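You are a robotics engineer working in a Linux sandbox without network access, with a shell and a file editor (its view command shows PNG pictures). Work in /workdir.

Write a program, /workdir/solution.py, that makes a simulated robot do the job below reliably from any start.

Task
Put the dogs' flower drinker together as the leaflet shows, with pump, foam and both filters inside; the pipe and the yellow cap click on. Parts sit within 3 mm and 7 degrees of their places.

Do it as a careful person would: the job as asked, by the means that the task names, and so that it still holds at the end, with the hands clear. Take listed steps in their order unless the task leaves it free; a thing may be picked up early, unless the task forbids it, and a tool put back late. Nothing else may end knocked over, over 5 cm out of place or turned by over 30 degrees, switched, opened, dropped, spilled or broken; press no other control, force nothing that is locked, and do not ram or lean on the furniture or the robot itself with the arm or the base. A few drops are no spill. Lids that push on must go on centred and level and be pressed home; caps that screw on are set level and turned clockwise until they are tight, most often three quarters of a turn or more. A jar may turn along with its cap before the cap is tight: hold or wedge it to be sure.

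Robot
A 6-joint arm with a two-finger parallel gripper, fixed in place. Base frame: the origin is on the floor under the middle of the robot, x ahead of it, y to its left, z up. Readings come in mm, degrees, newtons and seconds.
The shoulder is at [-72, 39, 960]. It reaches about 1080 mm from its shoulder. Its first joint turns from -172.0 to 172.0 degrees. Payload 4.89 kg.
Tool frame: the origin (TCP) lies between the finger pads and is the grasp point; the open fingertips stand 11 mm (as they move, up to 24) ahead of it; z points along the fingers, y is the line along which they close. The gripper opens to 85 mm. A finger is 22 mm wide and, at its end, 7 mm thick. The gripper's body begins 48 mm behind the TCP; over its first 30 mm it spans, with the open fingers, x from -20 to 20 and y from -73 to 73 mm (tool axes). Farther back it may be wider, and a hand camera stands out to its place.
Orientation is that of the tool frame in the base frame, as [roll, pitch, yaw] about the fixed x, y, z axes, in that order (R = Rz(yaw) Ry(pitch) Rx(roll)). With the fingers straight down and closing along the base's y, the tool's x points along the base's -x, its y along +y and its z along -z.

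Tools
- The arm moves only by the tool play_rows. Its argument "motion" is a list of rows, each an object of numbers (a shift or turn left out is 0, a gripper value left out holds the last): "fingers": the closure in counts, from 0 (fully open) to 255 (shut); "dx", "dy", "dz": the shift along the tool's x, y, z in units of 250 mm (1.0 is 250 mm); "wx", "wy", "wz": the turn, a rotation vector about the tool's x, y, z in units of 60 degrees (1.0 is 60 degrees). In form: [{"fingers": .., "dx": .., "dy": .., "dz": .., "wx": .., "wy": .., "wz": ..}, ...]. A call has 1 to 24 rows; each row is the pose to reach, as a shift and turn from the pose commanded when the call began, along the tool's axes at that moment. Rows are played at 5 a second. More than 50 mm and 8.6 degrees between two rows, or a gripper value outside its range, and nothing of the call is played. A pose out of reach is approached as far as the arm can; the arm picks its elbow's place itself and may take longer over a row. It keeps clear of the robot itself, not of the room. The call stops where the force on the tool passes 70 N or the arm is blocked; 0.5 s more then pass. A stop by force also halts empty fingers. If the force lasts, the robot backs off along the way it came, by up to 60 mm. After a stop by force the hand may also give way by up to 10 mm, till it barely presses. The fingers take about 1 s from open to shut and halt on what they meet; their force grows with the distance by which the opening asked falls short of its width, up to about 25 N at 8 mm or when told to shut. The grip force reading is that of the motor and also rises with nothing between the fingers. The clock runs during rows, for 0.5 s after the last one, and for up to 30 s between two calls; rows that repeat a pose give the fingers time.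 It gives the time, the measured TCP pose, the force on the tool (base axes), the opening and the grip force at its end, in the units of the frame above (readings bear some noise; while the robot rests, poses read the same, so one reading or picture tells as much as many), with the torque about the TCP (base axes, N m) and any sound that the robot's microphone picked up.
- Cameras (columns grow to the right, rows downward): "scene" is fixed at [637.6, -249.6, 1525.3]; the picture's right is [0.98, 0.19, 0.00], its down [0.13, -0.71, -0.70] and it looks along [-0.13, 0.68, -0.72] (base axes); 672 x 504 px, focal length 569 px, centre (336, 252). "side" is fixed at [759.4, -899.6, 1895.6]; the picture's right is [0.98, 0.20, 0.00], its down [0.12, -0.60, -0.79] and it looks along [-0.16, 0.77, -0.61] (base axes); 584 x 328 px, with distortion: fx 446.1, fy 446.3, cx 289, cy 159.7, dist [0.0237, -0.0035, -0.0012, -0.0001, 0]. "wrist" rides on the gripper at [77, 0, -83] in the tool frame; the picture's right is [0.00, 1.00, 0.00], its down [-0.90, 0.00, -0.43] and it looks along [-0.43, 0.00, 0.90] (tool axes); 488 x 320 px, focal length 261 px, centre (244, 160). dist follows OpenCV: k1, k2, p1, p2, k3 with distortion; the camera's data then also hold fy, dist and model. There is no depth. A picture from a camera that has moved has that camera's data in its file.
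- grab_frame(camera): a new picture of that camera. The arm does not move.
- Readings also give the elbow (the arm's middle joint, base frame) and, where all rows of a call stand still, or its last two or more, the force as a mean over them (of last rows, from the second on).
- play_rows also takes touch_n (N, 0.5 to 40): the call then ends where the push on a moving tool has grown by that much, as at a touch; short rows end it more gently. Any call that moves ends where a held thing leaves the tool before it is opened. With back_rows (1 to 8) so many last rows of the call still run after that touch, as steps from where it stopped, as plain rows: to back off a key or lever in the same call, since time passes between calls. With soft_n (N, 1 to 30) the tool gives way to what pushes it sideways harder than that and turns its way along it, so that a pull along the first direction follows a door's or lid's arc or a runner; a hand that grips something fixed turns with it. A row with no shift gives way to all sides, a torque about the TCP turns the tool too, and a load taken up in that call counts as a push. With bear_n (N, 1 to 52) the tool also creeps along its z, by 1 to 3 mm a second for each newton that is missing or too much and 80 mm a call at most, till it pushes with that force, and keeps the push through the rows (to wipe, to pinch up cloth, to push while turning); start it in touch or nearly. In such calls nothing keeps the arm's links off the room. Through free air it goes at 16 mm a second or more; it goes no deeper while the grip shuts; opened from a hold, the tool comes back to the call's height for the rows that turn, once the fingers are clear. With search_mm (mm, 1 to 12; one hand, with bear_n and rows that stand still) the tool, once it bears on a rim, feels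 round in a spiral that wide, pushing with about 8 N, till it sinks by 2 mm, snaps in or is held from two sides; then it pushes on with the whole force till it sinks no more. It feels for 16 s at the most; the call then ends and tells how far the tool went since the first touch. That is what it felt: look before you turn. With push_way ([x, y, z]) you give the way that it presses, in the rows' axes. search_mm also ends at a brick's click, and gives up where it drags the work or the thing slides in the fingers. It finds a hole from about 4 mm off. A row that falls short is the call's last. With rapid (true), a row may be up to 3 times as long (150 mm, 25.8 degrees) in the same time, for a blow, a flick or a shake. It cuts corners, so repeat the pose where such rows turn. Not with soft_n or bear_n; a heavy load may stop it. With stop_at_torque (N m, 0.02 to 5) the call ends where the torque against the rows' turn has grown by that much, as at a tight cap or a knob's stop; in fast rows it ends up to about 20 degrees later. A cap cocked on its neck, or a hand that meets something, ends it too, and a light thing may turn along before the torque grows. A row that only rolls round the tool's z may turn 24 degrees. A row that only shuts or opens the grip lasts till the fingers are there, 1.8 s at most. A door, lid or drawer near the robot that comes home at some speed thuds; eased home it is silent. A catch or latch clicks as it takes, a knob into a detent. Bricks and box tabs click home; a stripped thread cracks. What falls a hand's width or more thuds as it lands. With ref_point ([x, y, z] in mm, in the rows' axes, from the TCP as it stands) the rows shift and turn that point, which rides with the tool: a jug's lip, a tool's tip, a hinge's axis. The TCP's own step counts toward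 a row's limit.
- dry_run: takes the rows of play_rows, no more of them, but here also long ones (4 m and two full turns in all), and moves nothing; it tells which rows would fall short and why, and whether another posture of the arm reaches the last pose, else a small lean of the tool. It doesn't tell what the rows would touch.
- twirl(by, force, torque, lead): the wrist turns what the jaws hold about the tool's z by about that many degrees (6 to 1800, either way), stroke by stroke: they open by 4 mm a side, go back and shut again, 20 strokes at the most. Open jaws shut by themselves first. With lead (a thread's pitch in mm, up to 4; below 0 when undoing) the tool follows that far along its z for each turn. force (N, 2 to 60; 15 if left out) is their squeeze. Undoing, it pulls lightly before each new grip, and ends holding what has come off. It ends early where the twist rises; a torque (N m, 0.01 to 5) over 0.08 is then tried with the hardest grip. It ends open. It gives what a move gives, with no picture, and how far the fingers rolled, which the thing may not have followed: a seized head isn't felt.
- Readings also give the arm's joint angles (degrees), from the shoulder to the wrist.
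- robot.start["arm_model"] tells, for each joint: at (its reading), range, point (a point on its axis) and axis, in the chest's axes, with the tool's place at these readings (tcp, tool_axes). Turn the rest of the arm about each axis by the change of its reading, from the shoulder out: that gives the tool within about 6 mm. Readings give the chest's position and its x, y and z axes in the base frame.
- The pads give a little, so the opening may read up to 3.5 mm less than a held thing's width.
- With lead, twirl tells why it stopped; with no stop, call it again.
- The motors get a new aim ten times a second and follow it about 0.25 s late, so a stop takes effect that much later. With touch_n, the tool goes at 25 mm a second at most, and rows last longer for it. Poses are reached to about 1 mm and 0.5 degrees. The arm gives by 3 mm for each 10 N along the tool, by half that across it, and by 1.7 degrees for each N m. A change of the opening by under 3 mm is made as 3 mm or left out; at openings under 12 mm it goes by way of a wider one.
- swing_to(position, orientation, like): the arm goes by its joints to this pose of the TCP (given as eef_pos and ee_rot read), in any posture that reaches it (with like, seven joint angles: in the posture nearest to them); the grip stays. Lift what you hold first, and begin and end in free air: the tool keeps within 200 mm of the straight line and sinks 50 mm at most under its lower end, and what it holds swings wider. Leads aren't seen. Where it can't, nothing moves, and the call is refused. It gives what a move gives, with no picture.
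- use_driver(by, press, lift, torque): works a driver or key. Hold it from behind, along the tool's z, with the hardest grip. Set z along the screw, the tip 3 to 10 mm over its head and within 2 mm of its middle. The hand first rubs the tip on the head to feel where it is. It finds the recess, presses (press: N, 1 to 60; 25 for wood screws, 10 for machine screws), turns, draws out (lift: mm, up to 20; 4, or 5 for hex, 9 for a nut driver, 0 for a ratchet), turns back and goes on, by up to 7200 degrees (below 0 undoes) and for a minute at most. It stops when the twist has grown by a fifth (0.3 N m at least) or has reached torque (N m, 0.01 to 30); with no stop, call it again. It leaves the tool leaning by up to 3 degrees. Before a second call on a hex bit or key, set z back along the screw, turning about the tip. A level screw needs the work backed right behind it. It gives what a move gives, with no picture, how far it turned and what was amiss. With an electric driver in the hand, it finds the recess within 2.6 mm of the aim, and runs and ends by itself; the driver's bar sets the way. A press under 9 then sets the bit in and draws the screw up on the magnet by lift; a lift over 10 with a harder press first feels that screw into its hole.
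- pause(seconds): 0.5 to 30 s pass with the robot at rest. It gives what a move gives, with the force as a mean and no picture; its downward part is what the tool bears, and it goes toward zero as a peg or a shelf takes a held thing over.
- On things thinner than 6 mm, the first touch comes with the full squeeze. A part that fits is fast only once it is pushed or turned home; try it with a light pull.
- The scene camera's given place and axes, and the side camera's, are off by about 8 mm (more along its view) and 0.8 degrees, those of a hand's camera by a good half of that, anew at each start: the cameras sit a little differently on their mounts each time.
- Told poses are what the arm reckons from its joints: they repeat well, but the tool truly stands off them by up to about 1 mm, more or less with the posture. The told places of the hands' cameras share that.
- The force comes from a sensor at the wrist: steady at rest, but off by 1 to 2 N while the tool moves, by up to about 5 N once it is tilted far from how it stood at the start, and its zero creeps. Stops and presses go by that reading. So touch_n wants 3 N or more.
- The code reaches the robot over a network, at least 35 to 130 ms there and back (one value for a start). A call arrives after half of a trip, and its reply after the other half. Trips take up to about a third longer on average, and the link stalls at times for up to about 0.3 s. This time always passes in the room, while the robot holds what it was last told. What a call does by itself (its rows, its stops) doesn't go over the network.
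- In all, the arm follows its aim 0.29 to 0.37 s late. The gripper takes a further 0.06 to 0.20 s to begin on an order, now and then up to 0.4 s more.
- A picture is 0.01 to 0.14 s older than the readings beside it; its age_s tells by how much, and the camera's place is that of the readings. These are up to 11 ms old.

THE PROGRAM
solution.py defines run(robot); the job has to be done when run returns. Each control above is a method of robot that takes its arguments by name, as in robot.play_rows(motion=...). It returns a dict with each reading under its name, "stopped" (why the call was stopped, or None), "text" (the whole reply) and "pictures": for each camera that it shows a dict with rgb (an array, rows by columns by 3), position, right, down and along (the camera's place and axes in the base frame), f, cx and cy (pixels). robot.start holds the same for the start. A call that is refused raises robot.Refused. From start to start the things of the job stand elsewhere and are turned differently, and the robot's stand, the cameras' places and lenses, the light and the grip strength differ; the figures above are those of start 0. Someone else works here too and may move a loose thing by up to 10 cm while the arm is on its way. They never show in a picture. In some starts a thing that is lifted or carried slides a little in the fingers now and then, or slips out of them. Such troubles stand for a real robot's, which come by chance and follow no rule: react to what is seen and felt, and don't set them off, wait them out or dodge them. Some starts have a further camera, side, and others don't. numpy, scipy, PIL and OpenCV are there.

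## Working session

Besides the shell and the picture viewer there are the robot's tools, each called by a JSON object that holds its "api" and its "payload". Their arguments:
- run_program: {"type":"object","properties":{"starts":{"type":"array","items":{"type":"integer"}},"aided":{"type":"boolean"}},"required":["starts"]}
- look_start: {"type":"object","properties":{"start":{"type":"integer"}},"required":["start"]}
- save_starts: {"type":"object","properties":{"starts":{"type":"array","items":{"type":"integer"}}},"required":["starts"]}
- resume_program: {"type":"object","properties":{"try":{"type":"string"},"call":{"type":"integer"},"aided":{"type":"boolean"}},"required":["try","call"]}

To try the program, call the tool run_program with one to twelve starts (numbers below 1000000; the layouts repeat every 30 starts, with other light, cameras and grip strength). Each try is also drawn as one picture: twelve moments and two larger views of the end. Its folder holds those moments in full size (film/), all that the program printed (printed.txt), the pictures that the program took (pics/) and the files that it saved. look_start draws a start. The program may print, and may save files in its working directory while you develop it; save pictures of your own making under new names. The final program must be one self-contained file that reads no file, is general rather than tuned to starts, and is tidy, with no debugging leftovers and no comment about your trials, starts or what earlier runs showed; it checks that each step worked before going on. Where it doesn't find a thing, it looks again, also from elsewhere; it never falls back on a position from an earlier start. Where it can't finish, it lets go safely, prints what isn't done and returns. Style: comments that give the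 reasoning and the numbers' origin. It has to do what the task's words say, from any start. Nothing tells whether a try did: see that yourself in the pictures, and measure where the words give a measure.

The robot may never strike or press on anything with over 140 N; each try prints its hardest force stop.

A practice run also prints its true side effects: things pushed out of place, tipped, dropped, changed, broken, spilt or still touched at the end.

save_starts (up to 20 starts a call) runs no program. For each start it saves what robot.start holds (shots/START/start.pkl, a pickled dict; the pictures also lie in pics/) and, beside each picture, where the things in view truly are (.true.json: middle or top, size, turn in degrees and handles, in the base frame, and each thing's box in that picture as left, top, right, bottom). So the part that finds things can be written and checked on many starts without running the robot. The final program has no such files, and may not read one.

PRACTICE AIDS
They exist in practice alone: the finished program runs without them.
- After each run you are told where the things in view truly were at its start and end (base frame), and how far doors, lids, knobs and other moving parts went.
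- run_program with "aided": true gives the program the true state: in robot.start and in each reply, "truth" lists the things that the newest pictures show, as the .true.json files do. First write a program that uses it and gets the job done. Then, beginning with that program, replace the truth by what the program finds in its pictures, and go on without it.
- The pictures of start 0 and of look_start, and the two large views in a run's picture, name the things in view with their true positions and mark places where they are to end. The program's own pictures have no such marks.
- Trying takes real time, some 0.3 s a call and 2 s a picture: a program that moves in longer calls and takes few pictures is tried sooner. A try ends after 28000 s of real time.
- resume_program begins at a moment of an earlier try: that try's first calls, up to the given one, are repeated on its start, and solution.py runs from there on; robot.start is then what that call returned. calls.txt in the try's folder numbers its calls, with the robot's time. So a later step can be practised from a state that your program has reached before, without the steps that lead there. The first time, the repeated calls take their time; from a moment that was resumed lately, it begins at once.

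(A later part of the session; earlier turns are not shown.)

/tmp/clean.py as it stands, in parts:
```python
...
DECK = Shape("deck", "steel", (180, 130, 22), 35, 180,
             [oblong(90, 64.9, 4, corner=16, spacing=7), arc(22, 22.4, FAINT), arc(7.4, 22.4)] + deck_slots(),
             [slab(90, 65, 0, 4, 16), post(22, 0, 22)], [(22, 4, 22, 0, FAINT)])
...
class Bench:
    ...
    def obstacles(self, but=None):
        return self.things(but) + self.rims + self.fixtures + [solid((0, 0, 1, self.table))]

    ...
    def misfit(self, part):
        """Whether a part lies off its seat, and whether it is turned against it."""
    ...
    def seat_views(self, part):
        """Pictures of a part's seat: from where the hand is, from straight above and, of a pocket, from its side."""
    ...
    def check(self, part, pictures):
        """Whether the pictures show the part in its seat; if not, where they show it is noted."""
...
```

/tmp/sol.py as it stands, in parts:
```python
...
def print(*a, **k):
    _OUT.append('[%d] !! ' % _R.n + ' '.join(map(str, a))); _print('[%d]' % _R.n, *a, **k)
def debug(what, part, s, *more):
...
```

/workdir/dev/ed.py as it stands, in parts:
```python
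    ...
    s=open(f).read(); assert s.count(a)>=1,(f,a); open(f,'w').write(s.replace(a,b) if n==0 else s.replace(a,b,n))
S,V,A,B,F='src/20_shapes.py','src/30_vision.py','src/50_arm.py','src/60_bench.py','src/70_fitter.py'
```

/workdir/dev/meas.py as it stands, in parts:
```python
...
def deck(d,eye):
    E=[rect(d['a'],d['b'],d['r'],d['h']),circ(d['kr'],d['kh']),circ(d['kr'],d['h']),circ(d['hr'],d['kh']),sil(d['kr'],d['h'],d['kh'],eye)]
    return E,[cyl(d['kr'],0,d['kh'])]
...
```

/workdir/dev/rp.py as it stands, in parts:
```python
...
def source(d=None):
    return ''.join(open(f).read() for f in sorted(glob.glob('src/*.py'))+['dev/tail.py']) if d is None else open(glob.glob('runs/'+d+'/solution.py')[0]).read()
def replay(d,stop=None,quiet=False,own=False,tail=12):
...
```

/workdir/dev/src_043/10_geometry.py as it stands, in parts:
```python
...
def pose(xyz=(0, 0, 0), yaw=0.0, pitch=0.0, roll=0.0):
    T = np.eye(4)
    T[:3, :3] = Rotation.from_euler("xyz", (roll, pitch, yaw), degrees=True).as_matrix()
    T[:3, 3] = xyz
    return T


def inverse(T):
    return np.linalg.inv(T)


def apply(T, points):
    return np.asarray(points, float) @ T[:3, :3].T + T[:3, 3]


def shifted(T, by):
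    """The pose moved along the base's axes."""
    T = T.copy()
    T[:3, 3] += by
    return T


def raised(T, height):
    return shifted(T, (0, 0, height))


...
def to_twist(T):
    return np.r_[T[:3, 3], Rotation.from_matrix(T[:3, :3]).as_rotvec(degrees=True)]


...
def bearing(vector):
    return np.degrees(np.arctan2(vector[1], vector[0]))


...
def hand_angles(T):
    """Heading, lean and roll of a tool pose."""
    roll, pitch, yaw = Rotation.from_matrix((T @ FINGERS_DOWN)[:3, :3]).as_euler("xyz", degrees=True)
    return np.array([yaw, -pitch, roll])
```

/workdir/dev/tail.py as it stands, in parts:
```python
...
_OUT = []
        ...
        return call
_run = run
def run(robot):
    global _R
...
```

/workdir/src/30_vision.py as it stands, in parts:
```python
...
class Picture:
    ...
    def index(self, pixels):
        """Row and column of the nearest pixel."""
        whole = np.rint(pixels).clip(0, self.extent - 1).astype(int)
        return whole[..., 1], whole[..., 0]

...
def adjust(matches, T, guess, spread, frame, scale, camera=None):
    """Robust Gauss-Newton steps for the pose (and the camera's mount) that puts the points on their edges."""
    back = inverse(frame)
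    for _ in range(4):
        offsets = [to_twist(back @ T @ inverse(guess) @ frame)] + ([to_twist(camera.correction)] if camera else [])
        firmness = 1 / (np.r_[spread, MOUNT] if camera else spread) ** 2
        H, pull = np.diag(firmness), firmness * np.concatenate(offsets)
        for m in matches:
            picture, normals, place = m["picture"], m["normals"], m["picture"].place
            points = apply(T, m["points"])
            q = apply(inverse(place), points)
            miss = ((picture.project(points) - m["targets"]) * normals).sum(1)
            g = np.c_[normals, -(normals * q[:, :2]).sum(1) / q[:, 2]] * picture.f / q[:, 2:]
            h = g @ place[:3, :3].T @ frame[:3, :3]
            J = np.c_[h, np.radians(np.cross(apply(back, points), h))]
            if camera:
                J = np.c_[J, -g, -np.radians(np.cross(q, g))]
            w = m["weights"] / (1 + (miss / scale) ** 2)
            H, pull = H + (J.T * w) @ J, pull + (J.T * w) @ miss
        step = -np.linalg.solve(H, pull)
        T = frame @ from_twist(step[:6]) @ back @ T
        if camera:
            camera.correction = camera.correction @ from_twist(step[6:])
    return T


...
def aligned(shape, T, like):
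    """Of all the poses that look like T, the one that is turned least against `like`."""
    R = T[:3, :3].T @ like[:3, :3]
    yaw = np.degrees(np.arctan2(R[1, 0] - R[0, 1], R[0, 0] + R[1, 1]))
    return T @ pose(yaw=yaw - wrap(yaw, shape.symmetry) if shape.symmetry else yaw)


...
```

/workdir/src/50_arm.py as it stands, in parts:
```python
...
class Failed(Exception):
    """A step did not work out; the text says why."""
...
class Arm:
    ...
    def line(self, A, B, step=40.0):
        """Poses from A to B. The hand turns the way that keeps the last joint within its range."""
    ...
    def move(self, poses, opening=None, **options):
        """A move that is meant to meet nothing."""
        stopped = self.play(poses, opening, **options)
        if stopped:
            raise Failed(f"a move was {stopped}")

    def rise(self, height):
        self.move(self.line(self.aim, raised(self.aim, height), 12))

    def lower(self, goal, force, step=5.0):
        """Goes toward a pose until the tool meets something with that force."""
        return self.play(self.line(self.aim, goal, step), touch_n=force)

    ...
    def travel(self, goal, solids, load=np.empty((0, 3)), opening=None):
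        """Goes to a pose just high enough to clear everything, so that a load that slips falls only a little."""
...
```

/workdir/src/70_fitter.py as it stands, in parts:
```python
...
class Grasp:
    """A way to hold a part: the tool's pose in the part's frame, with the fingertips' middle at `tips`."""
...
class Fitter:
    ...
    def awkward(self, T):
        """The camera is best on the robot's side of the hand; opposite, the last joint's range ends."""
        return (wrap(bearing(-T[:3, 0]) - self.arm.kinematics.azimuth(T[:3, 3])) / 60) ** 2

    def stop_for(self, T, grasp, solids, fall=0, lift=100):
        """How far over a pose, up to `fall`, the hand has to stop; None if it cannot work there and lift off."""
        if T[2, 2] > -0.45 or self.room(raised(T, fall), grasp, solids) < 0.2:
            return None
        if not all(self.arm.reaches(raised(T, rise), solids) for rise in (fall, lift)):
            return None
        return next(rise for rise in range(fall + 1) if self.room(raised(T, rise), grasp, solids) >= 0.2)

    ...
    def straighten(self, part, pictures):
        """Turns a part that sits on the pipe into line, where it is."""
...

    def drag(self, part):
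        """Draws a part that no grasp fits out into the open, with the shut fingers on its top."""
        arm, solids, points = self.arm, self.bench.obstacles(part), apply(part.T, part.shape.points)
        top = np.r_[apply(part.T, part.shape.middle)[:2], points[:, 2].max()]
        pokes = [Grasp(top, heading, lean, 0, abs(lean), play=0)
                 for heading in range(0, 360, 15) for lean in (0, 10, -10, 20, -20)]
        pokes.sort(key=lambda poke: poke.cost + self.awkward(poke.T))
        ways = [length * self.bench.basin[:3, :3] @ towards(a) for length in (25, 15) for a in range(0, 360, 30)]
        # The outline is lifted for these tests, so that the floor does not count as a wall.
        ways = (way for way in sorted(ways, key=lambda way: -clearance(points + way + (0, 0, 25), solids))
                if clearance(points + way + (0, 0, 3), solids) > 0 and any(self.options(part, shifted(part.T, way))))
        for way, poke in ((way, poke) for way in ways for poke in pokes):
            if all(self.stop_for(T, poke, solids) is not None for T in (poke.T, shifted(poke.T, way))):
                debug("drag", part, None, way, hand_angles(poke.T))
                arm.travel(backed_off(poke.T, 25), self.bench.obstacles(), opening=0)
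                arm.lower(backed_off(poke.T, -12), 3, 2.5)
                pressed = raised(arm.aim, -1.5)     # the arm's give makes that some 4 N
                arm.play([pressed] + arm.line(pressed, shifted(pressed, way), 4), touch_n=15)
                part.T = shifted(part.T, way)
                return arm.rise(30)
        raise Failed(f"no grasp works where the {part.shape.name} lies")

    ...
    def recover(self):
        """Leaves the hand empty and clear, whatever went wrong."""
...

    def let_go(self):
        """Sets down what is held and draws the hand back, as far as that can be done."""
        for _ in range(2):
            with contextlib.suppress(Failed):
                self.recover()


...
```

```bash
cd /workdir && cat dev/stat_put.py; ls runs | sed 's/_start.*//' | sort -u | tail -14 | tr '\n' ' '; echo; for d in runs/04[237]_*/ runs/03[4-9]_*/; do f=$d/debug.txt; [ -f $f ] || continue; n=$(grep -c "down daisy" $f); if [ $n -gt 1 ]; then echo "== $d"; grep -E "daisy|follow deck" $f | grep -vE "survey|refresh|close|examine|search" | cut -c1-170; fi; done | head -150
```

```text
import glob,re,sys,collections,numpy as np
num=lambda s:[float(x) for x in re.findall(r'-?\d+\.?\d*',s)]
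rows=collections.defaultdict(list)
for f in sorted(glob.glob('runs/0[2-9]*/debug.txt')):
    L=open(f).read().splitlines()
    for i,l in enumerate(L):
        m=re.match(r'\[(\d+)\] held slid (\w+) m\S+ s(\S+) c\S+ v\S+ at \[.*?\] err \[(.*?)\] tilt (\S+) \[(.*?)\] firm (\S+)',l)
        if not m or i+1>=len(L) or 'follow' not in L[i+1]: continue
        b=re.search(r'err \[(.*?)\]',L[i+1])
        if not b: continue
        downs=[]; j=i+2
        while j<len(L) and re.search(r'\] (down|push|>>)',L[j]):
            if '] down' in L[j] or '] push' in L[j]: downs.append(L[j])
            j+=1
        e=np.array(num(m[4]))-num(b[1])
        rows[m[2]].append((f.split('/')[1],m[1],float(m[3]),float(m[7]),e,np.array(num(m[6])),m[5],sum('] down' in d for d in downs),any('snap' in d for d in downs)))
np.set_printoptions(precision=1,suppress=True)
for k,v in rows.items(): print(k,len(v),sorted(collections.Counter(r[7] for r in v).items()),'xy err p50/p90/max',np.percentile([np.hypot(*r[4][:2]) for r in v],[50,90,100]))
for k in sys.argv[1:]:
    for r in rows[k]:
        if r[7]!=1 or np.linalg.norm(r[5][:3])>2.5 or (k in('pipe','cap') and not r[8]): print(k,*r)
034 035 036 037 038 039 040 041 042 043 044 045 046 047 
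== runs/042_start102/
[195] settle daisy m0.97 s0.97 c1.10 v1.00 at [874.9 137.3 750.6] err [-0.1  0.3 -0.4] tilt 0/0 free 0.99 [-0.  -0.  -0.3 -0.2  0.1 -0. ] True
[198] grip daisy 57.6 [17.6 -0.  -0. ] [0.5 0.5 0.2] 0.0
[201] held slid daisy m0.93 s0.93 c1.08 v0.93 at [695.9 467.7 885.3] err [ 0.9 -0.3  0.3] tilt 0/0 [-0.8 -0.4 -0.6  0.3  0.2  7.5] firm 0.71
[201] follow deck m0.87 s0.99 c1.43 v0.65 at [695.6 467.  824.6] err [ 0.6 -1.  -0.4] tilt 0/0 [-0.6  0.2 -0.  -0.   0.   0. ]
[203] down daisy [ -0.1   0.5 -14.8   0.1   0.    0. ] 1.5  True
[205] down daisy [-1.2 -0.1 -0.2 -0.1  0.2 -0.1] 0.6  True
[210] follow deck m0.99 s0.99 c1.43 v0.82 at [696.4 467.8 824.6] err [ 0.4 -0.2 -0.4] tilt 0/0 [-0.1 -1.1 -0.  -0.   0.   0.2]
[210] seated daisy m0.95 s0.95 c1.11 v1.00 at [695.7 467.5 842.9] err [ 0.7 -0.5 -0.1] tilt 0/1 [ 0.4  0.8  0.2  0.8 -0.5 -0.3]
[221] follow deck m0.95 s0.99 c1.43 v0.72 at [696.3 468.  824.6] err [ 0.3  0.  -0.4] tilt 0/0 [ 0.2 -0.2 -0.  -0.   0.   0.2]
[229] follow deck m0.98 s0.98 c1.43 v0.84 at [696.3 467.7 824.6] err [ 0.3 -0.3 -0.4] tilt 0/0 [-0.2  0.2 -0.   0.   0.   0.2]
[236] follow deck m0.98 s0.98 c1.43 v0.83 at [696.4 467.8 824.6] err [ 0.4 -0.2 -0.4] tilt 0/0 [ 0.1 -0.1 -0.   0.  -0.   0.2]
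[236] seated daisy m0.83 s0.90 c1.16 v0.69 at [695.7 467.7 842.6] err [ 0.7 -0.3 -0.4] tilt 0/0 [ 0.4  0.5  0.  -0.3 -0.3 -0.4]
== runs/042_start104/
[158] settle daisy m0.99 s0.99 c1.26 v1.00 at [808.4 122.2 750.6] err [ 0.4  1.2 -0.4] tilt 0/0 free 1.00 [-0.1 -0.   0.2 -0.1  0.5 -0. ] True
[161] grip daisy 57.2 [28. -0. -0.] [ 0.6 -0.1 -0.5] 0.0
[164] held slid daisy m0.92 s0.92 c1.09 v0.93 at [591.8 353.3 883.3] err [ 0.8  1.3 -0.7] tilt 1/0 [-0.3  0.5 -0.1  0.  -0.  -0. ] firm 0.92
[164] follow deck m0.69 s0.98 c1.42 v0.53 at [591.1 352.6 824.6] err [ 0.1  0.6 -0.4] tilt 0/0 [-0.1  0.2 -0.  -0.   0.  -0.2]
[166] down daisy [ -0.7   0.1 -14.2   0.   -0.1   0.2] 0.7  True
[168] down daisy [-0.1  0.3 -0.2  0.4  0.   0.8] 0.2  True
[173] follow deck m0.99 s0.99 c1.43 v0.83 at [591.7 353.3 824.6] err [ 0.7  0.3 -0.4] tilt 0/0 [ 0.9  0.1 -0.  -0.  -0.  -0.5]
[173] seated daisy m0.94 s0.94 c1.12 v1.00 at [590.6 352.5 843.3] err [0.6 0.5 0.3] tilt 0/1 [-1.4  0.2  0.7  0.4  0.6 -0.9]
[183] follow deck m0.70 s0.99 c1.43 v0.53 at [591.8 353.2 824.6] err [ 0.8  0.2 -0.4] tilt 0/0 [-0.  -0.1  0.  -0.  -0.  -0.5]
[191] follow deck m1.00 s1.00 c1.43 v0.84 at [591.8 353.3 824.6] err [ 0.8  0.3 -0.4] tilt 0/0 [ 0.1  0.1 -0.  -0.  -0.  -0.5]
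[198] follow deck m1.00 s1.00 c1.43 v0.84 at [591.8 353.3 824.6] err [ 0.8  0.3 -0.4] tilt 0/0 [ 0.  -0.  -0.  -0.  -0.  -0.5]
[198] seated daisy m0.82 s0.89 c1.16 v0.69 at [591.  353.  842.4] err [ 0.   0.  -0.6] tilt 0/0 [-0.7  0.4 -0.2 -0.  -0.3 -0.6]
== runs/042_start106/
[172] settle daisy m1.00 s1.00 c1.10 v1.00 at [831.4 167.1 750.5] err [-0.6 -0.9 -0.5] tilt 0/0 free 1.00 [ 0.   0.  -0.1  0.  -0.  -0. ] True
[175] grip daisy 57.2 [13.3 -0.  -0. ] [-0.3 -0.1  0.2] 0.0
[178] held slid daisy m0.40 s0.40 c1.10 v0.91 at [602.2 429.4 882.9] err [ 0.2 -0.6 -5.1] tilt 1/0 [-0.4 -0.2 -0.2 -0.  -0.  -0. ] firm 0.40
[178] !! Trying again: the daisy does not lie in the fingers as it should.
[187] settle daisy m1.00 s1.00 c1.10 v1.00 at [831.1 167.4 750.5] err [-0.9 -1.6 -0.5] tilt 0/0 free 1.00 [-0.  -0.   0.  -0.   0.1 -0. ] True
[190] grip daisy 57.2 [50.4  0.   0. ] [ 0.1 -0.2 -0.2] 0.0
[193] held slid daisy m0.91 s0.91 c1.06 v0.98 at [602.8 429.8 883.8] err [-0.2 -1.2 -0.2] tilt 1/0 [ 0.  -0.4  0.  -0.   0.  -0.1] firm 0.91
[193] follow deck m0.68 s1.00 c1.43 v0.51 at [602.9 429.6 824.5] err [-1.1 -1.4 -0.5] tilt 0/0 [-0.1 -0.3 -0.   0.  -0.  -0.1]
[195] down daisy [  0.3   0.3 -13.8   0.2   0.2  -0.3] 0.7  True
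[197] down daisy [-0.2  0.4  0.8  0.3 -0.3 -1.1] 0.4  True
[202] follow deck m0.98 s0.98 c1.43 v0.82 at [603.7 430.  824.5] err [-0.3 -1.  -0.5] tilt 0/0 [ 0.9  0.2  0.   0.  -0.  -0.6]
[202] seated daisy m0.91 s0.91 c1.11 v1.00 at [602.8 430.1 842.9] err [-1.2 -0.9 -0.1] tilt 0/1 [-1.   0.4  0.4  0.5  0.7  2.7]
[212] follow deck m0.65 s0.98 c1.43 v0.50 at [603.4 430.  824.5] err [-0.6 -1.  -0.5] tilt 0/0 [-0.3  0.1  0.   0.  -0.  -0.6]
[220] follow deck m0.99 s0.99 c1.43 v0.83 at [603.6 430.2 824.5] err [-0.4 -0.8 -0.5] tilt 0/0 [ 0.2  0.1 -0.   0.  -0.  -0.6]
[227] follow deck m1.00 s1.00 c1.43 v0.82 at [603.7 430.1 824.5] err [-0.3 -0.9 -0.5] tilt 0/0 [ 0.1 -0.1 -0.   0.  -0.  -0.6]
[227] seated daisy m0.86 s0.92 c1.11 v0.70 at [603.7 430.3 842.1] err [-1.3 -1.7 -0.9] tilt 0/1 [ 0.   0.4 -0.4  1.5 -0.2  2.2]
== runs/042_start107/
[245] settle daisy m1.00 s1.00 c1.10 v1.00 at [905.  103.7 750.8] err [-1.  -0.3 -0.2] tilt 0/0 free 0.99 [-0.   0.  -0.2  0.1  0.2 -0. ] True
[248] grip daisy 57.6 [26. -0.  0.] [ 0.   0.3 -0.3] 0.0
[251] held slid daisy m0.76 s0.85 c0.90 v0.98 at [671.1 374.4 885.2] err [-0.9 -0.6  0.2] tilt 1/0 [-0.2 -0.5 -0.1 -0.   0.   0. ] firm 0.85
[251] follow deck m0.61 s0.94 c1.43 v0.49 at [671.6 375.1 824.8] err [-1.4 -0.9 -0.2] tilt 0/0 [ 0.1 -0.3 -0.   0.  -0.   0.3]
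[253] down daisy [ -0.4  -0.3 -14.5  -0.   -0.2  -0.3] 1.3  True
[255] down daisy [-1.3 -1.3  0.4 -0.1 -0.5 -0.3] -0.1  True
[260] follow deck m0.98 s0.98 c1.43 v0.83 at [672.2 374.6 824.8] err [-0.8 -0.4 -0.2] tilt 0/0 [ 0.7 -0.5  0.   0.  -0.   0.2]
[260] seated daisy m0.95 s0.95 c1.10 v1.00 at [672.8 374.5 842.7] err [-1.2 -0.5 -0.3] tilt 0/0 [ 0.6 -0.1 -0.1 -0.3  0.2 -0.6]
[270] follow deck m0.73 s0.93 c1.43 v0.59 at [672.3 374.6 824.8] err [-0.7 -0.4 -0.2] tilt 0/0 [ 0.1  0.  -0.   0.  -0.   0.3]
[279] follow deck m0.93 s0.93 c1.43 v0.84 at [672.2 374.5 824.8] err [-0.8 -0.5 -0.2] tilt 0/0 [-0.1 -0.1  0.   0.   0.   0.2]
[286] follow deck m1.00 s1.00 c1.43 v0.83 at [672.4 374.5 824.8] err [-0.6 -0.5 -0.2] tilt 0/0 [ 0.1  0.  -0.  -0.  -0.   0.3]
[286] seated daisy m0.92 s0.99 c1.13 v0.69 at [672.8 374.4 843. ] err [-1.2 -0.6  0. ] tilt 0/1 [ 0.4 -0.1  0.2 -0.   0.6 -0.3]
== runs/042_start96/
[162] settle daisy m0.94 s0.94 c1.13 v1.00 at [745.3 143.2 750.5] err [ 1.3  0.2 -0.5] tilt 0/0 free 0.97 [ 0.  -0.   0.5 -0.  -0.2 -0. ] True
[165] grip daisy 57.2 [-2.7  0.   0. ] [-0.2 -0.1 -0.1] 0.0
[169] held slid daisy m0.88 s0.88 c1.03 v1.00 at [612.9 483.  884.7] err [ 0.9 -0.  -0.3] tilt 0/0 [ 0.  -0.2 -0.3  0.  -0.1 -0.1] firm 0.88
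[169] follow deck m0.81 s0.94 c1.43 v0.65 at [613.7 482.4 824.5] err [ 0.7  0.4 -0.5] tilt 0/0 [ 0.1  0.7  0.   0.   0.  -0.1]
[171] down daisy [ -0.   -0.4 -14.3   0.1  -0.1   0.2] 1.6  True
[173] down daisy [ 0.9 -2.3  0.4 -0.2 -0.7  0.2] 1.4  True
[178] follow deck m0.98 s0.98 c1.43 v0.83 at [613.3 480.9 824.5] err [ 1.3 -0.1 -0.5] tilt 0/0 [ 0.6 -1.4  0.   0.  -0.  -0.1]
[178] seated daisy m0.88 s0.88 c1.10 v1.00 at [613.6 481.4 842.8] err [ 0.6 -0.6 -0.2] tilt 0/0 [-0.1  0.5  0.3 -0.3  0.2  2.7]
[188] follow deck m0.94 s0.99 c1.43 v0.71 at [613.  481.1 824.5] err [ 1.   0.1 -0.5] tilt 0/0 [-0.4 -0.1 -0.   0.   0.  -0.1]
[196] follow deck m0.94 s0.94 c1.43 v0.83 at [613.2 480.8 824.5] err [ 1.2 -0.2 -0.5] tilt 0/0 [ 0.3 -0.  -0.   0.  -0.  -0.1]
[203] follow deck m1.00 s1.00 c1.43 v0.83 at [613.4 480.9 824.5] err [ 1.4 -0.1 -0.5] tilt 0/0 [ 0.1  0.2 -0.   0.   0.  -0.1]
[203] seated daisy m0.83 s0.90 c1.14 v0.69 at [613.  481.1 842.4] err [ 1.   0.1 -0.6] tilt 0/1 [-0.4 -0.  -0.1  0.7 -0.3  3.4]
== runs/042_start97/
[161] settle daisy m1.00 s1.00 c1.17 v1.00 at [749.4 117.2 750.1] err [-0.6  1.2 -0.9] tilt 0/0 free 1.00 [-0.  -0.   0.5 -0.2  0.4 -0. ] True
[164] grip daisy 57.4 [22.3 -0.  -0. ] [ 0.3 -0.   0.5] 0.0
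[167] held slid daisy m0.93 s0.93 c1.07 v0.91 at [570.7 412.3 885.3] err [-0.3  1.3  0.3] tilt 0/0 [-0.2  0.9 -1.2 -0.  -0.1  6.9] firm 0.70
[167] follow deck m0.56 s0.88 c1.43 v0.48 at [570.5 409.3 824.1] err [-0.5  1.3 -0.9] tilt 0/0 [-1.  -1.6  0.   0.   0.   1.1]
[169] down daisy [  0.2  -0.1 -15.3  -0.3   0.1   0.1] 0.8  True
[173] down daisy [  1.2  -0.7 -15.2   0.2  -0.5  -0. ] 1.3  True
[176] down daisy [  0.    0.1 -15.2   0.2  -0.1   0.2] 0.8  True
[180] held slid daisy m0.93 s0.93 c1.09 v0.92 at [570.7 409.8 884. ] err [-0.3  0.8 -0. ] tilt 0/0 [-0.5  0.1  0.2 -0.1 -0.2 -0.2] firm 0.88
[180] follow deck m0.62 s0.89 c1.43 v0.52 at [571.7 411.1 824.1] err [-0.3  1.1 -0.9] tilt 0/0 [ 1.6  1.4  0.   0.   0.  -0.1]
[182] down daisy [-0.3 -0.  -0.6 -0.2  0.1  0. ] 0.5  True
[187] follow deck m0.98 s0.98 c1.43 v0.82 at [571.4 411.3 824.1] err [-0.6  1.3 -0.9] tilt 0/0 [-0.1  0.3  0.   0.  -0.  -0. ]
[187] seated daisy m0.89 s0.89 c1.10 v1.00 at [570.9 411.2 843. ] err [-1.1  1.2  0. ] tilt 0/1 [-0.7 -0.   1.   0.   1.  -0. ]
[197] follow deck m0.58 s0.90 c1.43 v0.48 at [571.6 411.4 824.1] err [-0.4  1.4 -0.9] tilt 0/0 [0.2 0.  0.  0.  0.  0. ]
[206] follow deck m0.97 s0.97 c1.43 v0.82 at [571.6 411.3 824.1] err [-0.4  1.3 -0.9] tilt 0/0 [-0.  -0.1  0.   0.   0.  -0. ]
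[213] follow deck m0.98 s0.98 c1.43 v0.81 at [571.4 411.3 824.1] err [-0.6  1.3 -0.9] tilt 0/0 [-0.2  0.  -0.   0.   0.  -0. ]
[213] seated daisy m0.85 s0.92 c1.12 v0.70 at [571.6 411.3 841.3] err [-1.4  1.3 -1.7] tilt 0/0 [ 0.2 -0.  -0.7  0.2  0.2  0.1]
== runs/042_start99/
[170] settle daisy m0.99 s0.99 c1.17 v1.00 at [653.1 127.9 750.4] err [ 1.1 -0.1 -0.6] tilt 0/0 free 1.00 [-0.   0.   0.1  0.2  0.1 -0. ] True
[173] grip daisy 57.1 [29.  0.  0.] [-0.  -0.4 -0.1] 0.0
[177] held slid daisy m0.86 s0.86 c1.02 v0.93 at [569.4 421.6 883.9] err [ 1.4 -0.4 -0.1] tilt 1/0 [-0.3 -1.2 -0.1  0.1  0.   0.1] firm 0.86
[177] follow deck m0.64 s0.92 c1.37 v0.52 at [567.5 422.4 824.4] err [ 0.5 -0.6 -0.6] tilt 0/0 [ 0.6 -0.2  0.  -0.  -0.   0.1]
[179] down daisy [ -0.4  -0.5 -13.7   0.1   0.    0.2] 0.1  True
[182] down daisy [ 1.2  0.4  1.7 -0.2 -0.1 -0.2] 0.9  True
[187] follow deck m0.95 s0.95 c1.43 v0.82 at [567.4 421.9 824.4] err [ 1.4 -0.1 -0.6] tilt 0/0 [ 0.2  0.5  0.  -0.   0.  -0.5]
[187] seated daisy m0.92 s0.92 c1.10 v1.00 at [568.2 422.1 843. ] err [ 1.2 -0.9 -0. ] tilt 0/0 [-0.8 -0.1  0.6  0.1 -0.3 -6.9]
[187] !! Trying again: the daisy does not sit right.
[191] settle daisy m0.94 s0.94 c1.10 v1.00 at [568.2 422.1 842.8] err [ 1.2 -0.9 -0.2] tilt 0/0 free 0.93 [ 0.   0.  18.4  0.4 -0.2  0. ] False
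[194] grip daisy 57.5 [24.6 -0.3 -0.3] [ 0.1 -0.1  0.2] 0.0
[200] follow deck m0.95 s0.95 c1.43 v0.82 at [567.4 421.9 824.4] err [ 1.4 -0.1 -0.6] tilt 0/0 [-0.1  0.   0.  -0.   0.  -0.5]
[200] seated daisy m0.91 s0.91 c1.10 v1.00 at [568.1 421.5 843. ] err [ 1.1 -0.5 -0. ] tilt 0/0 [-0.6  0.5  0.6  0.1 -0.4 -0.1]
[210] follow deck m0.73 s0.94 c1.43 v0.59 at [567.6 421.7 824.4] err [ 1.6 -0.3 -0.6] tilt 0/0 [-0.1  0.1  0.  -0.  -0.  -0.5]
[218] follow deck m0.97 s0.97 c1.43 v0.83 at [567.4 421.8 824.4] err [ 1.4 -0.2 -0.6] tilt 0/0 [ 0.2 -0.1  0.  -0.   0.  -0.5]
[225] follow deck m0.92 s0.92 c1.43 v0.82 at [567.8 421.8 824.4] err [ 1.8 -0.2 -0.6] tilt 0/0 [-0.4  0.1  0.  -0.  -0.  -0.5]
[225] seated daisy m0.87 s0.94 c1.16 v0.69 at [568.1 421.2 842.3] err [ 1.1 -0.8 -0.7] tilt 0/1 [-0.3  0.5 -0.  -0.9  0.7 -0. ]
== runs/043_start108/
[190] settle daisy m0.99 s0.99 c1.11 v1.00 at [919.5 105.1 750.6] err [-0.5 -0.9 -0.4] tilt 0/0 free 0.99 [ 0.   0.  -0.3  0.  -0.1 -0. ] True
[193] grip daisy 57.2 [24.6 -0.  -0. ] [0.1 0.9 0.2] 0.0
[196] held slid daisy m0.95 s0.95 c1.01 v0.98 at [728.9 405.3 884.7] err [-0.1 -0.7 -0.3] tilt 0/0 [-0.3  0.4 -0.2  0.  -0.  -0. ] firm 0.95
[196] follow deck m0.70 s0.99 c1.43 v0.53 at [727.8 406.9 824.4] err [-0.2 -1.1 -0.6] tilt 0/0 [ 1.3  1.8 -0.1 -0.  -0.  -0.8]
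[198] down daisy [  0.1  -0.8 -14.4   0.   -0.2   0.1] 1.0  True
[200] down daisy [-0.5 -1.2 -0.1 -0.1 -0.1  0. ] 1.0  True
[205] follow deck m0.97 s0.97 c1.43 v0.83 at [728.5 406.3 824.4] err [-0.5 -0.7 -0.6] tilt 0/0 [-0.2 -0.9 -0.2  0.  -0.  -0.8]
[205] seated daisy m0.96 s0.96 c1.10 v1.00 at [727.7 406.1 843.7] err [-1.3 -0.9  0.7] tilt 0/1 [-0.7  0.7  1.2  0.3  1.2 -0.1]
[216] follow deck m0.73 s1.00 c1.43 v0.54 at [728.5 406.2 824.3] err [-0.5 -0.8 -0.7] tilt 0/0 [-0.1 -0.  -0.3  0.  -0.  -0.8]
[224] follow deck m1.00 s1.00 c1.43 v0.84 at [728.7 406.5 824.5] err [-0.3 -0.5 -0.5] tilt 0/0 [ 0.3 -0.1 -0.1  0.  -0.  -0.8]
[231] follow deck m1.00 s1.00 c1.43 v0.83 at [728.6 406.3 824.3] err [-0.4 -0.7 -0.7] tilt 0/0 [-0.2 -0.  -0.3  0.  -0.  -0.8]
[231] seated daisy m0.87 s0.94 c1.16 v0.69 at [728.3 406.3 841.9] err [-0.7 -0.7 -1.1] tilt 0/2 [ 0.   0.4 -0.7  0.9 -1.6  0.4]
== runs/043_start109/
[193] settle daisy m0.99 s0.99 c1.13 v1.00 at [710.3  61.2 750.4] err [ 0.3  1.2 -0.6] tilt 0/0 free 0.99 [-0.   0.  -0.2  0.   0.1  0. ] True
[196] grip daisy 57.2 [15. -0. -0.] [ 0.2 -0.1 -0. ] 0.0
[199] held slid daisy m0.86 s0.86 c1.05 v0.98 at [581.6 446.1 883.7] err [ 0.6  1.1 -0.3] tilt 0/0 [-0.8 -0.  -0.4 -0.   0.   0.1] firm 0.86
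[199] follow deck m0.85 s0.98 c1.43 v0.65 at [582.4 445.3 824.4] err [ 0.4  1.3 -0.6] tilt 0/0 [ 0.5  0.1  0.   0.   0.1 -0.1]
[201] down daisy [  0.3  -0.3 -14.4   0.2   0.   -0.3] 0.9  True
[203] down daisy [ 0.1  0.2 -0.2  0.2 -0.1 -0.3] 0.9  True
[208] follow deck m1.00 s1.00 c1.43 v0.84 at [582.3 445.6 824.2] err [ 0.3  1.6 -0.8] tilt 0/0 [-0.2  0.2 -0.2  0.1  0.  -0.1]
[208] seated daisy m0.93 s0.93 c1.11 v1.00 at [581.6 445.  842.8] err [-0.4  1.  -0.2] tilt 0/1 [-0.4 -1.   0.4 -0.6  0.2  0.1]
[218] follow deck m0.85 s0.96 c1.42 v0.67 at [582.4 445.5 824.4] err [ 0.4  1.5 -0.6] tilt 0/0 [ 0.1 -0.1 -0.   0.   0.  -0.1]
[226] follow deck m0.99 s0.99 c1.43 v0.84 at [582.4 445.5 823.7] err [ 0.4  1.5 -1.3] tilt 0/0 [-0.   0.1 -0.7  0.1 -0.  -0.1]
[233] follow deck m1.00 s1.00 c1.43 v0.84 at [582.4 445.8 824.1] err [ 0.4  1.8 -0.9] tilt 0/0 [-0.1  0.2 -0.4  0.   0.  -0.1]
[233] seated daisy m0.83 s0.90 c1.15 v0.69 at [582.  445.1 842.6] err [-0.   1.1 -0.4] tilt 0/1 [ 0.1 -0.8  0.2 -0.  -1.5 -0.3]
== runs/043_start111/
[188] settle daisy m0.99 s0.99 c1.13 v1.00 at [791.1  17.5 750.7] err [ 0.1 -0.5 -0.3] tilt 0/0 free 1.00 [-0.  -0.   0.9 -0.2  0.1  0. ] True
[191] grip daisy 57.2 [10.9  0.  -0. ] [ 0.6 -0.1 -0.3] 0.0
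[195] held slid daisy m0.85 s0.85 c1.04 v0.98 at [693.7 399.5 884.2] err [-0.3 -0.5  0.2] tilt 0/0 [ 0.1  0.2 -0.3  0.1 -0.   0. ] firm 0.85
[195] follow deck m0.65 s0.99 c1.43 v0.49 at [693.8 399.3 824.7] err [-1.2 -0.7 -0.3] tilt 0/0 [-0.1  0.3 -0.   0.  -0.  -0. ]
[197] down daisy [ -0.5   0.2 -14.4   0.1  -0.    0.1] 0.6  True
[199] down daisy [-2.4  0.8 -0.2 -0.1  0.1 -0. ] 0.9  True
[204] follow deck m0.99 s0.99 c1.43 v0.84 at [695.1 401.  825. ] err [ 0.1 -1.   0. ] tilt 0/0 [ 2.1 -0.7  0.3  0.  -0.1 -0.2]
[204] seated daisy m0.93 s0.93 c1.10 v1.00 at [694.6 401.  843.4] err [-0.4 -1.   0.4] tilt 0/0 [-0.2  0.4  0.7  0.1  0.5 -0.5]
[214] follow deck m0.81 s0.99 c1.43 v0.62 at [694.7 400.9 824.9] err [-0.3 -1.1 -0.1] tilt 0/0 [-0.3  0.3  0.2  0.  -0.  -0.2]
[222] follow deck m1.00 s1.00 c1.43 v0.84 at [695.  401.1 824.9] err [-0.  -0.9 -0.1] tilt 0/0 [ 0.3 -0.2  0.2  0.  -0.1 -0.2]
[228] follow deck m0.99 s0.99 c1.43 v0.84 at [695.1 401.2 824.9] err [ 0.1 -0.8 -0.1] tilt 0/0 [ 0.1 -0.1  0.2 -0.  -0.  -0.2]
[228] seated daisy m0.82 s0.88 c1.15 v0.69 at [694.7 400.8 842.9] err [-0.3 -1.2 -0.1] tilt 0/0 [-0.4  0.3  0.2  0.2 -0.3  0.1]
== runs/043_start113/
[202] settle daisy m0.97 s0.97 c1.22 v1.00 at [891.7   3.5 751. ] err [ 0.7 -0.5  0. ] tilt 0/0 free 0.99 [ 0.   0.   0.2  0.2 -0.2 -0. ] True
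[205] grip daisy 57.2 [5.5 0.  0. ] [0.1 0.4 0.8] 0.0
[208] held slid daisy m0.87 s0.87 c1.11 v0.93 at [682.1 311.3 884.9] err [ 0.1 -0.7 -0.1] tilt 0/0 [ 0.2 -0.6 -0.3  0.  -0.1  0.1] firm 0.87
[208] follow deck m0.85 s0.97 c1.43 v0.65 at [679.3 311.1 825.8] err [-0.7 -0.9  0.8] tilt 0/0 [-0.1  2.2  0.8  0.  -0.1 -2.7]
[210] down daisy [ -0.7  -0.5 -14.4   0.3  -0.2   0. ] 1.4  True
[212] down daisy [ 0.3 -2.4 -0.1 -0.3  0.1  0. ] 0.8  True
```

```bash
cd /workdir && python3 dev/stat_put.py; echo; for f in runs/0[34]*/printed.txt; do n=$(grep -c "no good hold of the foam" $f); echo $n; done | sort -n | uniq -c; for f in runs/0[34]*/printed.txt; do n=$(grep -c "no good hold of the foam" $f); [ $n -gt 1 ] && echo $f $n; done; echo; python3 - <<'EOF'
import glob,re,numpy as np
v=[]
for f in sorted(glob.glob('/workdir/runs/0[2-4]*/debug.txt')):
    L=[l for l in open(f) if 'seated deck' in l]
    if len(L)>1:
        a=[float(x) for x in re.findall(r'-?\d+\.?\d*',L[-1].split('[')[-1])]
        if len(a)==6: v.append((abs(a[5]),f))
v.sort(); print(len(v),np.percentile([a for a,_ in v],[50,90,95]),v[-6:])
EOF
grep -h "Trying again\|Looking again\|Giving" runs/04[456]*/printed.txt | sed 's/row [0-9]*/row N/' | sort | uniq -c | sort -rn; for f in runs/04[456]*/printed.txt; do grep -l "left the tool" $f; done | wc -l; head -30 runs/046_start4042/calls.txt | tr '\n' ';'; sed -n 30,75p runs/046_start4042/calls.txt | tr '\n' ';'; ls runs/046_start4042/pics | grep png | head -50 | tr '\n' ' '
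```

```text
foam 104 [(1, 91), (2, 11), (3, 2)] xy err p50/p90/max [0.6 1.4 8.6]
pump 106 [(1, 103), (2, 1), (3, 2)] xy err p50/p90/max [0.6 1.  1.9]
pipe 106 [(1, 72), (2, 19), (3, 6), (4, 2), (5, 2), (9, 5)] xy err p50/p90/max [1.1 2.5 9.2]
pan 104 [(0, 2), (1, 62), (2, 35), (3, 4), (5, 1)] xy err p50/p90/max [0.7 1.6 8.8]
filter 196 [(1, 196)] xy err p50/p90/max [0.7 1.3 1.9]
deck 103 [(1, 54), (2, 15), (3, 19), (4, 15)] xy err p50/p90/max [ 1.   3.1 11.4]
daisy 98 [(1, 45), (2, 40), (3, 12), (4, 1)] xy err p50/p90/max [0.6 1.2 2. ]
cap 97 [(1, 97)] xy err p50/p90/max [0.6 1.2 2. ]

    115 0
      4 1
      1 2
      1 4
runs/046_start4042/printed.txt 4
runs/046_start4043/printed.txt 2

97 [0.2  0.84 1.32] [(1.3, '/workdir/runs/042_start101/debug.txt'), (1.4, '/workdir/runs/038_start71/debug.txt'), (1.6, '/workdir/runs/039_start77/debug.txt'), (1.8, '/workdir/runs/033_start51/debug.txt'), (1.9, '/workdir/runs/047_start4047/debug.txt'), (3.0, '/workdir/runs/043_start113/debug.txt')]
      7 Trying again: the fingers got no good hold of the foam.
      7 Trying again: a move was stopped in row N: the held thing left the tool; the commanded pose is now the measured one.
      6 Trying again: the daisy does not sit right.
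      2 Trying again: the foam does not sit right.
      2 Looking again: the basin is not where it was.
      1 Trying again: the pump has moved.
      1 Trying again: the pipe does not lie in the fingers as it should.
      1 Trying again: the deck does not sit right.
      1 Giving up: the deck cannot be reached. Not fitted: deck.
5
1 0.3 s grab_frame;2 10.2 s play_rows;3 10.3 s grab_frame;4 22.3 s play_rows;5 22.3 s grab_frame;6 25.4 s play_rows;7 25.5 s grab_frame;8 31.0 s play_rows;9 31.0 s grab_frame;10 35.7 s play_rows;11 35.8 s grab_frame;12 38.9 s play_rows;13 38.9 s grab_frame;14 44.1 s play_rows;15 44.2 s grab_frame;16 49.0 s play_rows;17 49.0 s grab_frame;18 67.8 s play_rows;19 67.8 s grab_frame;20 70.8 s play_rows;21 70.9 s grab_frame;22 72.5 s play_rows;23 76.0 s play_rows;24 77.5 s play_rows;25 78.4 s play_rows;26 79.3 s play_rows;27 80.8 s play_rows;28 82.3 s play_rows;29 85.0 s play_rows;30 85.1 s grab_frame;30 85.1 s grab_frame;31 87.0 s play_rows;32 87.0 s grab_frame;33 92.1 s play_rows;34 92.2 s grab_frame;35 97.7 s play_rows;36 97.7 s grab_frame;37 99.3 s play_rows;38 102.8 s play_rows;39 104.9 s play_rows;40 105.5 s play_rows;41 106.3 s play_rows;42 107.8 s play_rows;43 109.3 s play_rows;44 112.1 s play_rows;45 112.1 s grab_frame;46 115.1 s play_rows;47 115.1 s grab_frame;48 116.7 s play_rows;49 120.2 s play_rows;50 122.7 s play_rows;51 123.8 s play_rows;52 125.4 s play_rows;53 126.9 s play_rows;54 128.4 s play_rows;55 131.1 s play_rows;56 131.2 s grab_frame;57 134.1 s play_rows;58 134.2 s grab_frame;59 135.7 s play_rows;60 139.2 s play_rows;61 141.6 s play_rows;62 143.1 s play_rows;63 144.0 s play_rows;64 145.5 s play_rows;65 147.0 s play_rows;66 149.8 s play_rows;67 149.8 s grab_frame;68 152.8 s play_rows;69 152.8 s grab_frame;70 154.4 s play_rows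;71 157.9 s play_rows;72 160.4 s play_rows;73 161.3 s play_rows;74 162.2 s play_rows;75 163.5 s play_rows;000_scene.png 000_side.png 000_wrist.png 001_scene.png 004_wrist.png 007_wrist.png 009_wrist.png 012_wrist.png 014_wrist.png 017_wrist.png 020_wrist.png 022_wrist.png 025_wrist.png 027_wrist.png 038_wrist.png 040_wrist.png 043_wrist.png 046_wrist.png 057_wrist.png 059_wrist.png 070_wrist.png 073_wrist.png 084_wrist.png 086_wrist.png 097_wrist.png 102_wrist.png 105_wrist.png 107_wrist.png 109_wrist.png 112_wrist.png 119_wrist.png 124_wrist.png 127_wrist.png 129_wrist.png 131_wrist.png 133_wrist.png 146_wrist.png 148_wrist.png 157_wrist.png 164_wrist.png 167_wrist.png 170_wrist.png 172_wrist.png 178_wrist.png 184_wrist.png 186_wrist.png 188_wrist.png 191_wrist.png 198_wrist.png 204_wrist.png 
```

```bash
cd /workdir && cp -r src dev/src_046 && python3 - <<'EOF'
p='src/70_fitter.py'; s=open(p).read()
s=s.replace('''    def drag(self, part):
''','''    def nudge(self, deck):
        """Turns the deck into line where the daisy covers its hub: shut fingers push its overhanging side flush."""
        arm, basin, solids = self.arm, self.bench.basin, self.bench.obstacles(deck)
        turned = inverse(basin) @ aligned(deck.shape, deck.T, basin)
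        overhang = apply(turned, deck.shape.points)[:, 1].max() - 65
        # Each long side overhangs toward one of its ends. The fingertips reach 4 mm under the deck, and
        # their middle ends half their width and half a millimetre off the pan's side.
        tips = (50 * np.sign(bearing(turned[:3, 0])), 65 + 11.5, deck.seat[2, 3] - 4)
        pokes = [(Grasp(tips, heading, 0, 0, frame=side, play=0), (overhang + 8) * side[:3, 1])
                 for side in (basin, basin @ pose(yaw=180)) for heading in (90, 270)]
        for poke, back in sorted(pokes, key=lambda pair: self.awkward(pair[0].T)):
            start = shifted(poke.T, back)
            if all(self.stop_for(T, poke, solids) is not None for T in (start, poke.T)):
                debug("nudge", deck, None, to_twist(turned), overhang, hand_angles(poke.T))
                arm.travel(raised(start, 25), self.bench.obstacles(), opening=0)
                if not arm.lower(start, 5):
                    arm.lower(poke.T, 5, 2.5)
                    debug("nudged", deck, None, to_twist(inverse(poke.T) @ arm.T))
                    arm.move(arm.line(arm.aim, start))
                return arm.rise(45)
        raise Failed("the deck's side cannot be reached")

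    def drag(self, part):
''')
old=s[s.index("            for _ in range(4):\n                pictures = bench.seat_views"):s.index("    def let_go")]
new='''            for _ in range(5):
                pictures = bench.seat_views(part)
                part.fitted = bench.check(part, pictures)
                if part.fitted:
                    break
                off, turned = bench.misfit(part)
                if off or not turned:       # under the cap it can only turn, so the pictures are taken again
                    continue
                try:
                    if part.shape is DECK:
                        self.nudge(part)
                    else:
                        self.straighten(part, pictures)
                except Failed as failure:
                    print(f"Trying again: {failure}.")
                    self.recover()
            else:
                raise Failed(f"the {part.shape.name} does not sit right any more")

'''
s=s.replace(old,new); open(p,'w').write(s)
t=open('dev/tail.py').read()
if '_ASKEW' not in t:
    t=t.replace("_run = run\n",'''_ASKEW = True
_install, _review = Fitter.install, Fitter.review
def _install2(self, part):
    if _ASKEW and part.shape is DECK:
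        d = (5, -6, 8, -10, 14, -20, -5, 7)[int(self.bench.basin[0, 3] + self.bench.basin[1, 3]) % 8]
        part.seat = pose((0, 0, 74), d); _OUT.append('======== ASKEW %d' % d)
    _install(self, part)
def _review2(self):
    for p in self.bench.parts:
        if p.shape is DECK: p.seat = pose((0, 0, 74))
    _OUT.append('======== REVIEW'); _review(self)
Fitter.install, Fitter.review = _install2, _review2
_run = run
''')
    open('dev/tail.py','w').write(t)
EOF
sed -n 84,103p src/10_geometry.py; sed -n 279,292p src/30_vision.py; sh dev/build.sh; cat dev/rp.py
```

```text
FINGERS_DOWN = pose(pitch=180)


def hand(xyz, heading, lean=0.0, roll=0.0):
    """A tool pose. The hand camera looks along `heading`; `lean` swings the fingers that way."""
    return pose(xyz, heading, -lean, roll) @ FINGERS_DOWN


def backed_off(T, distance):
    """Where a hand comes from to reach a pose: from above, but in the plane midway between its fingers."""
    up = np.array([0, 0, 1.0]) - T[2, 1] * T[:3, 1]
    return shifted(T, distance * up / np.linalg.norm(up))


def hand_angles(T):
    """Heading, lean and roll of a tool pose."""
    roll, pitch, yaw = Rotation.from_matrix((T @ FINGERS_DOWN)[:3, :3]).as_euler("xyz", degrees=True)
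    return np.array([yaw, -pitch, roll])




def aligned(shape, T, like):
    """Of all the poses that look like T, the one that is turned least against `like`."""
    R = T[:3, :3].T @ like[:3, :3]
    yaw = np.degrees(np.arctan2(R[1, 0] - R[0, 1], R[0, 0] + R[1, 1]))
    return T @ pose(yaw=yaw - wrap(yaw, shape.symmetry) if shape.symmetry else yaw)


def mismatch(shape, A, B):
    """About how far the shape's farthest point moves between two poses."""
    B = aligned(shape, B, A)
    return np.linalg.norm(apply(A, shape.middle) - apply(B, shape.middle)) + np.radians(gap(A, B)[1]) * shape.reach

"""offline replay: from rp import *; g=replay('runs/007_start16')"""
import pickle,sys,glob,cv2,numpy as np
sys.path[:0]=['dev','.']
from mont import mont
class End(BaseException): pass
def unpack(r):
    r=dict(r)
    if r.get('pictures'): r['pictures']={k:dict(v,rgb=cv2.imdecode(v['rgb'],1)) for k,v in r['pictures'].items()}
    return r
def getlog(d): return pickle.load(open(glob.glob('runs/'+d+'/log.pkl')[0],'rb'))
class Fake:
    offline=True
    class Refused(Exception): pass
    def __init__(s,d,stop=None): s.L=getlog(d); s.start=unpack(s.L[0][2]); s.i=0; s.stop=stop or len(s.L)
    def __getattr__(s,name):
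        def call(**k):
            s.i+=1
            if s.i>=s.stop: raise End('end')
            n,kk,r=s.L[s.i]
            if n!=name: raise End('diverged at %d: %s vs %s'%(s.i,name,n))
            if 'refused' in r: raise s.Refused(r['refused'])
            return unpack(r)
        return call
def source(d=None):
    return ''.join(open(f).read() for f in sorted(glob.glob('src/*.py'))+['dev/tail.py']) if d is None else open(glob.glob('runs/'+d+'/solution.py')[0]).read()
def replay(d,stop=None,quiet=False,own=False,tail=12):
    g={'__name__':'sol'}; src=source(d if own else None); open('/tmp/sol.py','w').write(src); exec(compile(src,'/tmp/sol.py','exec'),g)
    if quiet: g['debug']=lambda *a:None
    g['_R']=g['_Logger'](Fake(d,stop)); loc={}
    try: g['_run'](g['_R'])
    except BaseException as e:
        print('->',repr(e)); tb=e.__traceback__
        if not isinstance(e,(End,g['Failed'])): import traceback; traceback.print_exc()
        while tb: loc.update(tb.tb_frame.f_locals if tb.tb_frame.f_code.co_name not in('call','replay') else {}); tb=tb.tb_next
    if not quiet: print('\n'.join(g['_OUT'][-tail:]))
    g['print']=print
    return {**g,**loc}
def draw(pic,items,size=500,box=None):
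    U=[pic.edges_of(sh,T)[1] for sh,T in items]; u=np.vstack(U) if U else np.zeros((0,2))
    lo,hi=(u.min(0)-12,u.max(0)+12) if box is None and len(u) else (np.zeros(2),pic.extent)
    k=size/(hi-lo).max()
    im=cv2.warpAffine(pic.rgb[...,::-1].copy(),np.array([[k,0,-k*lo[0]],[0,k,-k*lo[1]]],float),tuple(((hi-lo)*k).astype(int)),flags=cv2.INTER_CUBIC).clip(0,255).astype(np.uint8)
    for u,c in zip(U,[(0,0,255),(0,255,255),(255,0,255),(0,255,0)]*9):
        for a in (u-lo)*k: cv2.circle(im,tuple((a*16).astype(int)),14,c,-1,cv2.LINE_AA,4)
    return im
np.set_printoptions(suppress=True,precision=1,linewidth=200)
def show(d,rng):
    L=getlog(d)
    for i in rng:
        n,k,r=L[i]
        if n=='grab_frame': print(i,n); continue
        print(i,len(k.get('motion',[])),k['motion'][0].get('fingers') if 'motion' in k else n,{a:b for a,b in k.items() if a not in('motion','push_way')},np.array(r['eef_pos']),np.array(r['contact_force']),'w',r['gripper_width'],'g',r['grasp_force'],'t',r['time_s'],(r['stopped'] or '')[:60],r.get('heard') or '')
def wrist(d,i): return unpack(getlog(d)[i][2])['pictures']['wrist']['rgb'][...,::-1].copy()
def marks(g,p,shape,T,solids=(),scale=2):
    im=cv2.resize(p.rgb[...,::-1].astype(np.uint8),None,fx=scale,fy=scale,interpolation=cv2.INTER_CUBIC)
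    m=g['match'](p,shape,T,solids,1.5)
    if m:
        for a,f in zip(p.project(g['apply'](T,m['points'])),m['found']): cv2.circle(im,tuple(((a+.5)*scale).astype(int)),2,(0,255,0) if f else (0,0,255),-1)
    return im
def picture(g,d,i,L=None):
    L=L or getlog(d); j=i
    while 'eef_pos' not in L[j][2]: j-=1
    r=L[j][2]; T=g['pose'](r['eef_pos'],*r['ee_rot'][::-1])
    return g['Picture'](unpack(L[i][2])['pictures']['wrist'],g['bench'].cameras['wrist'],g['placed_solids'](g['finger_solids'](r['gripper_width']),T))
```

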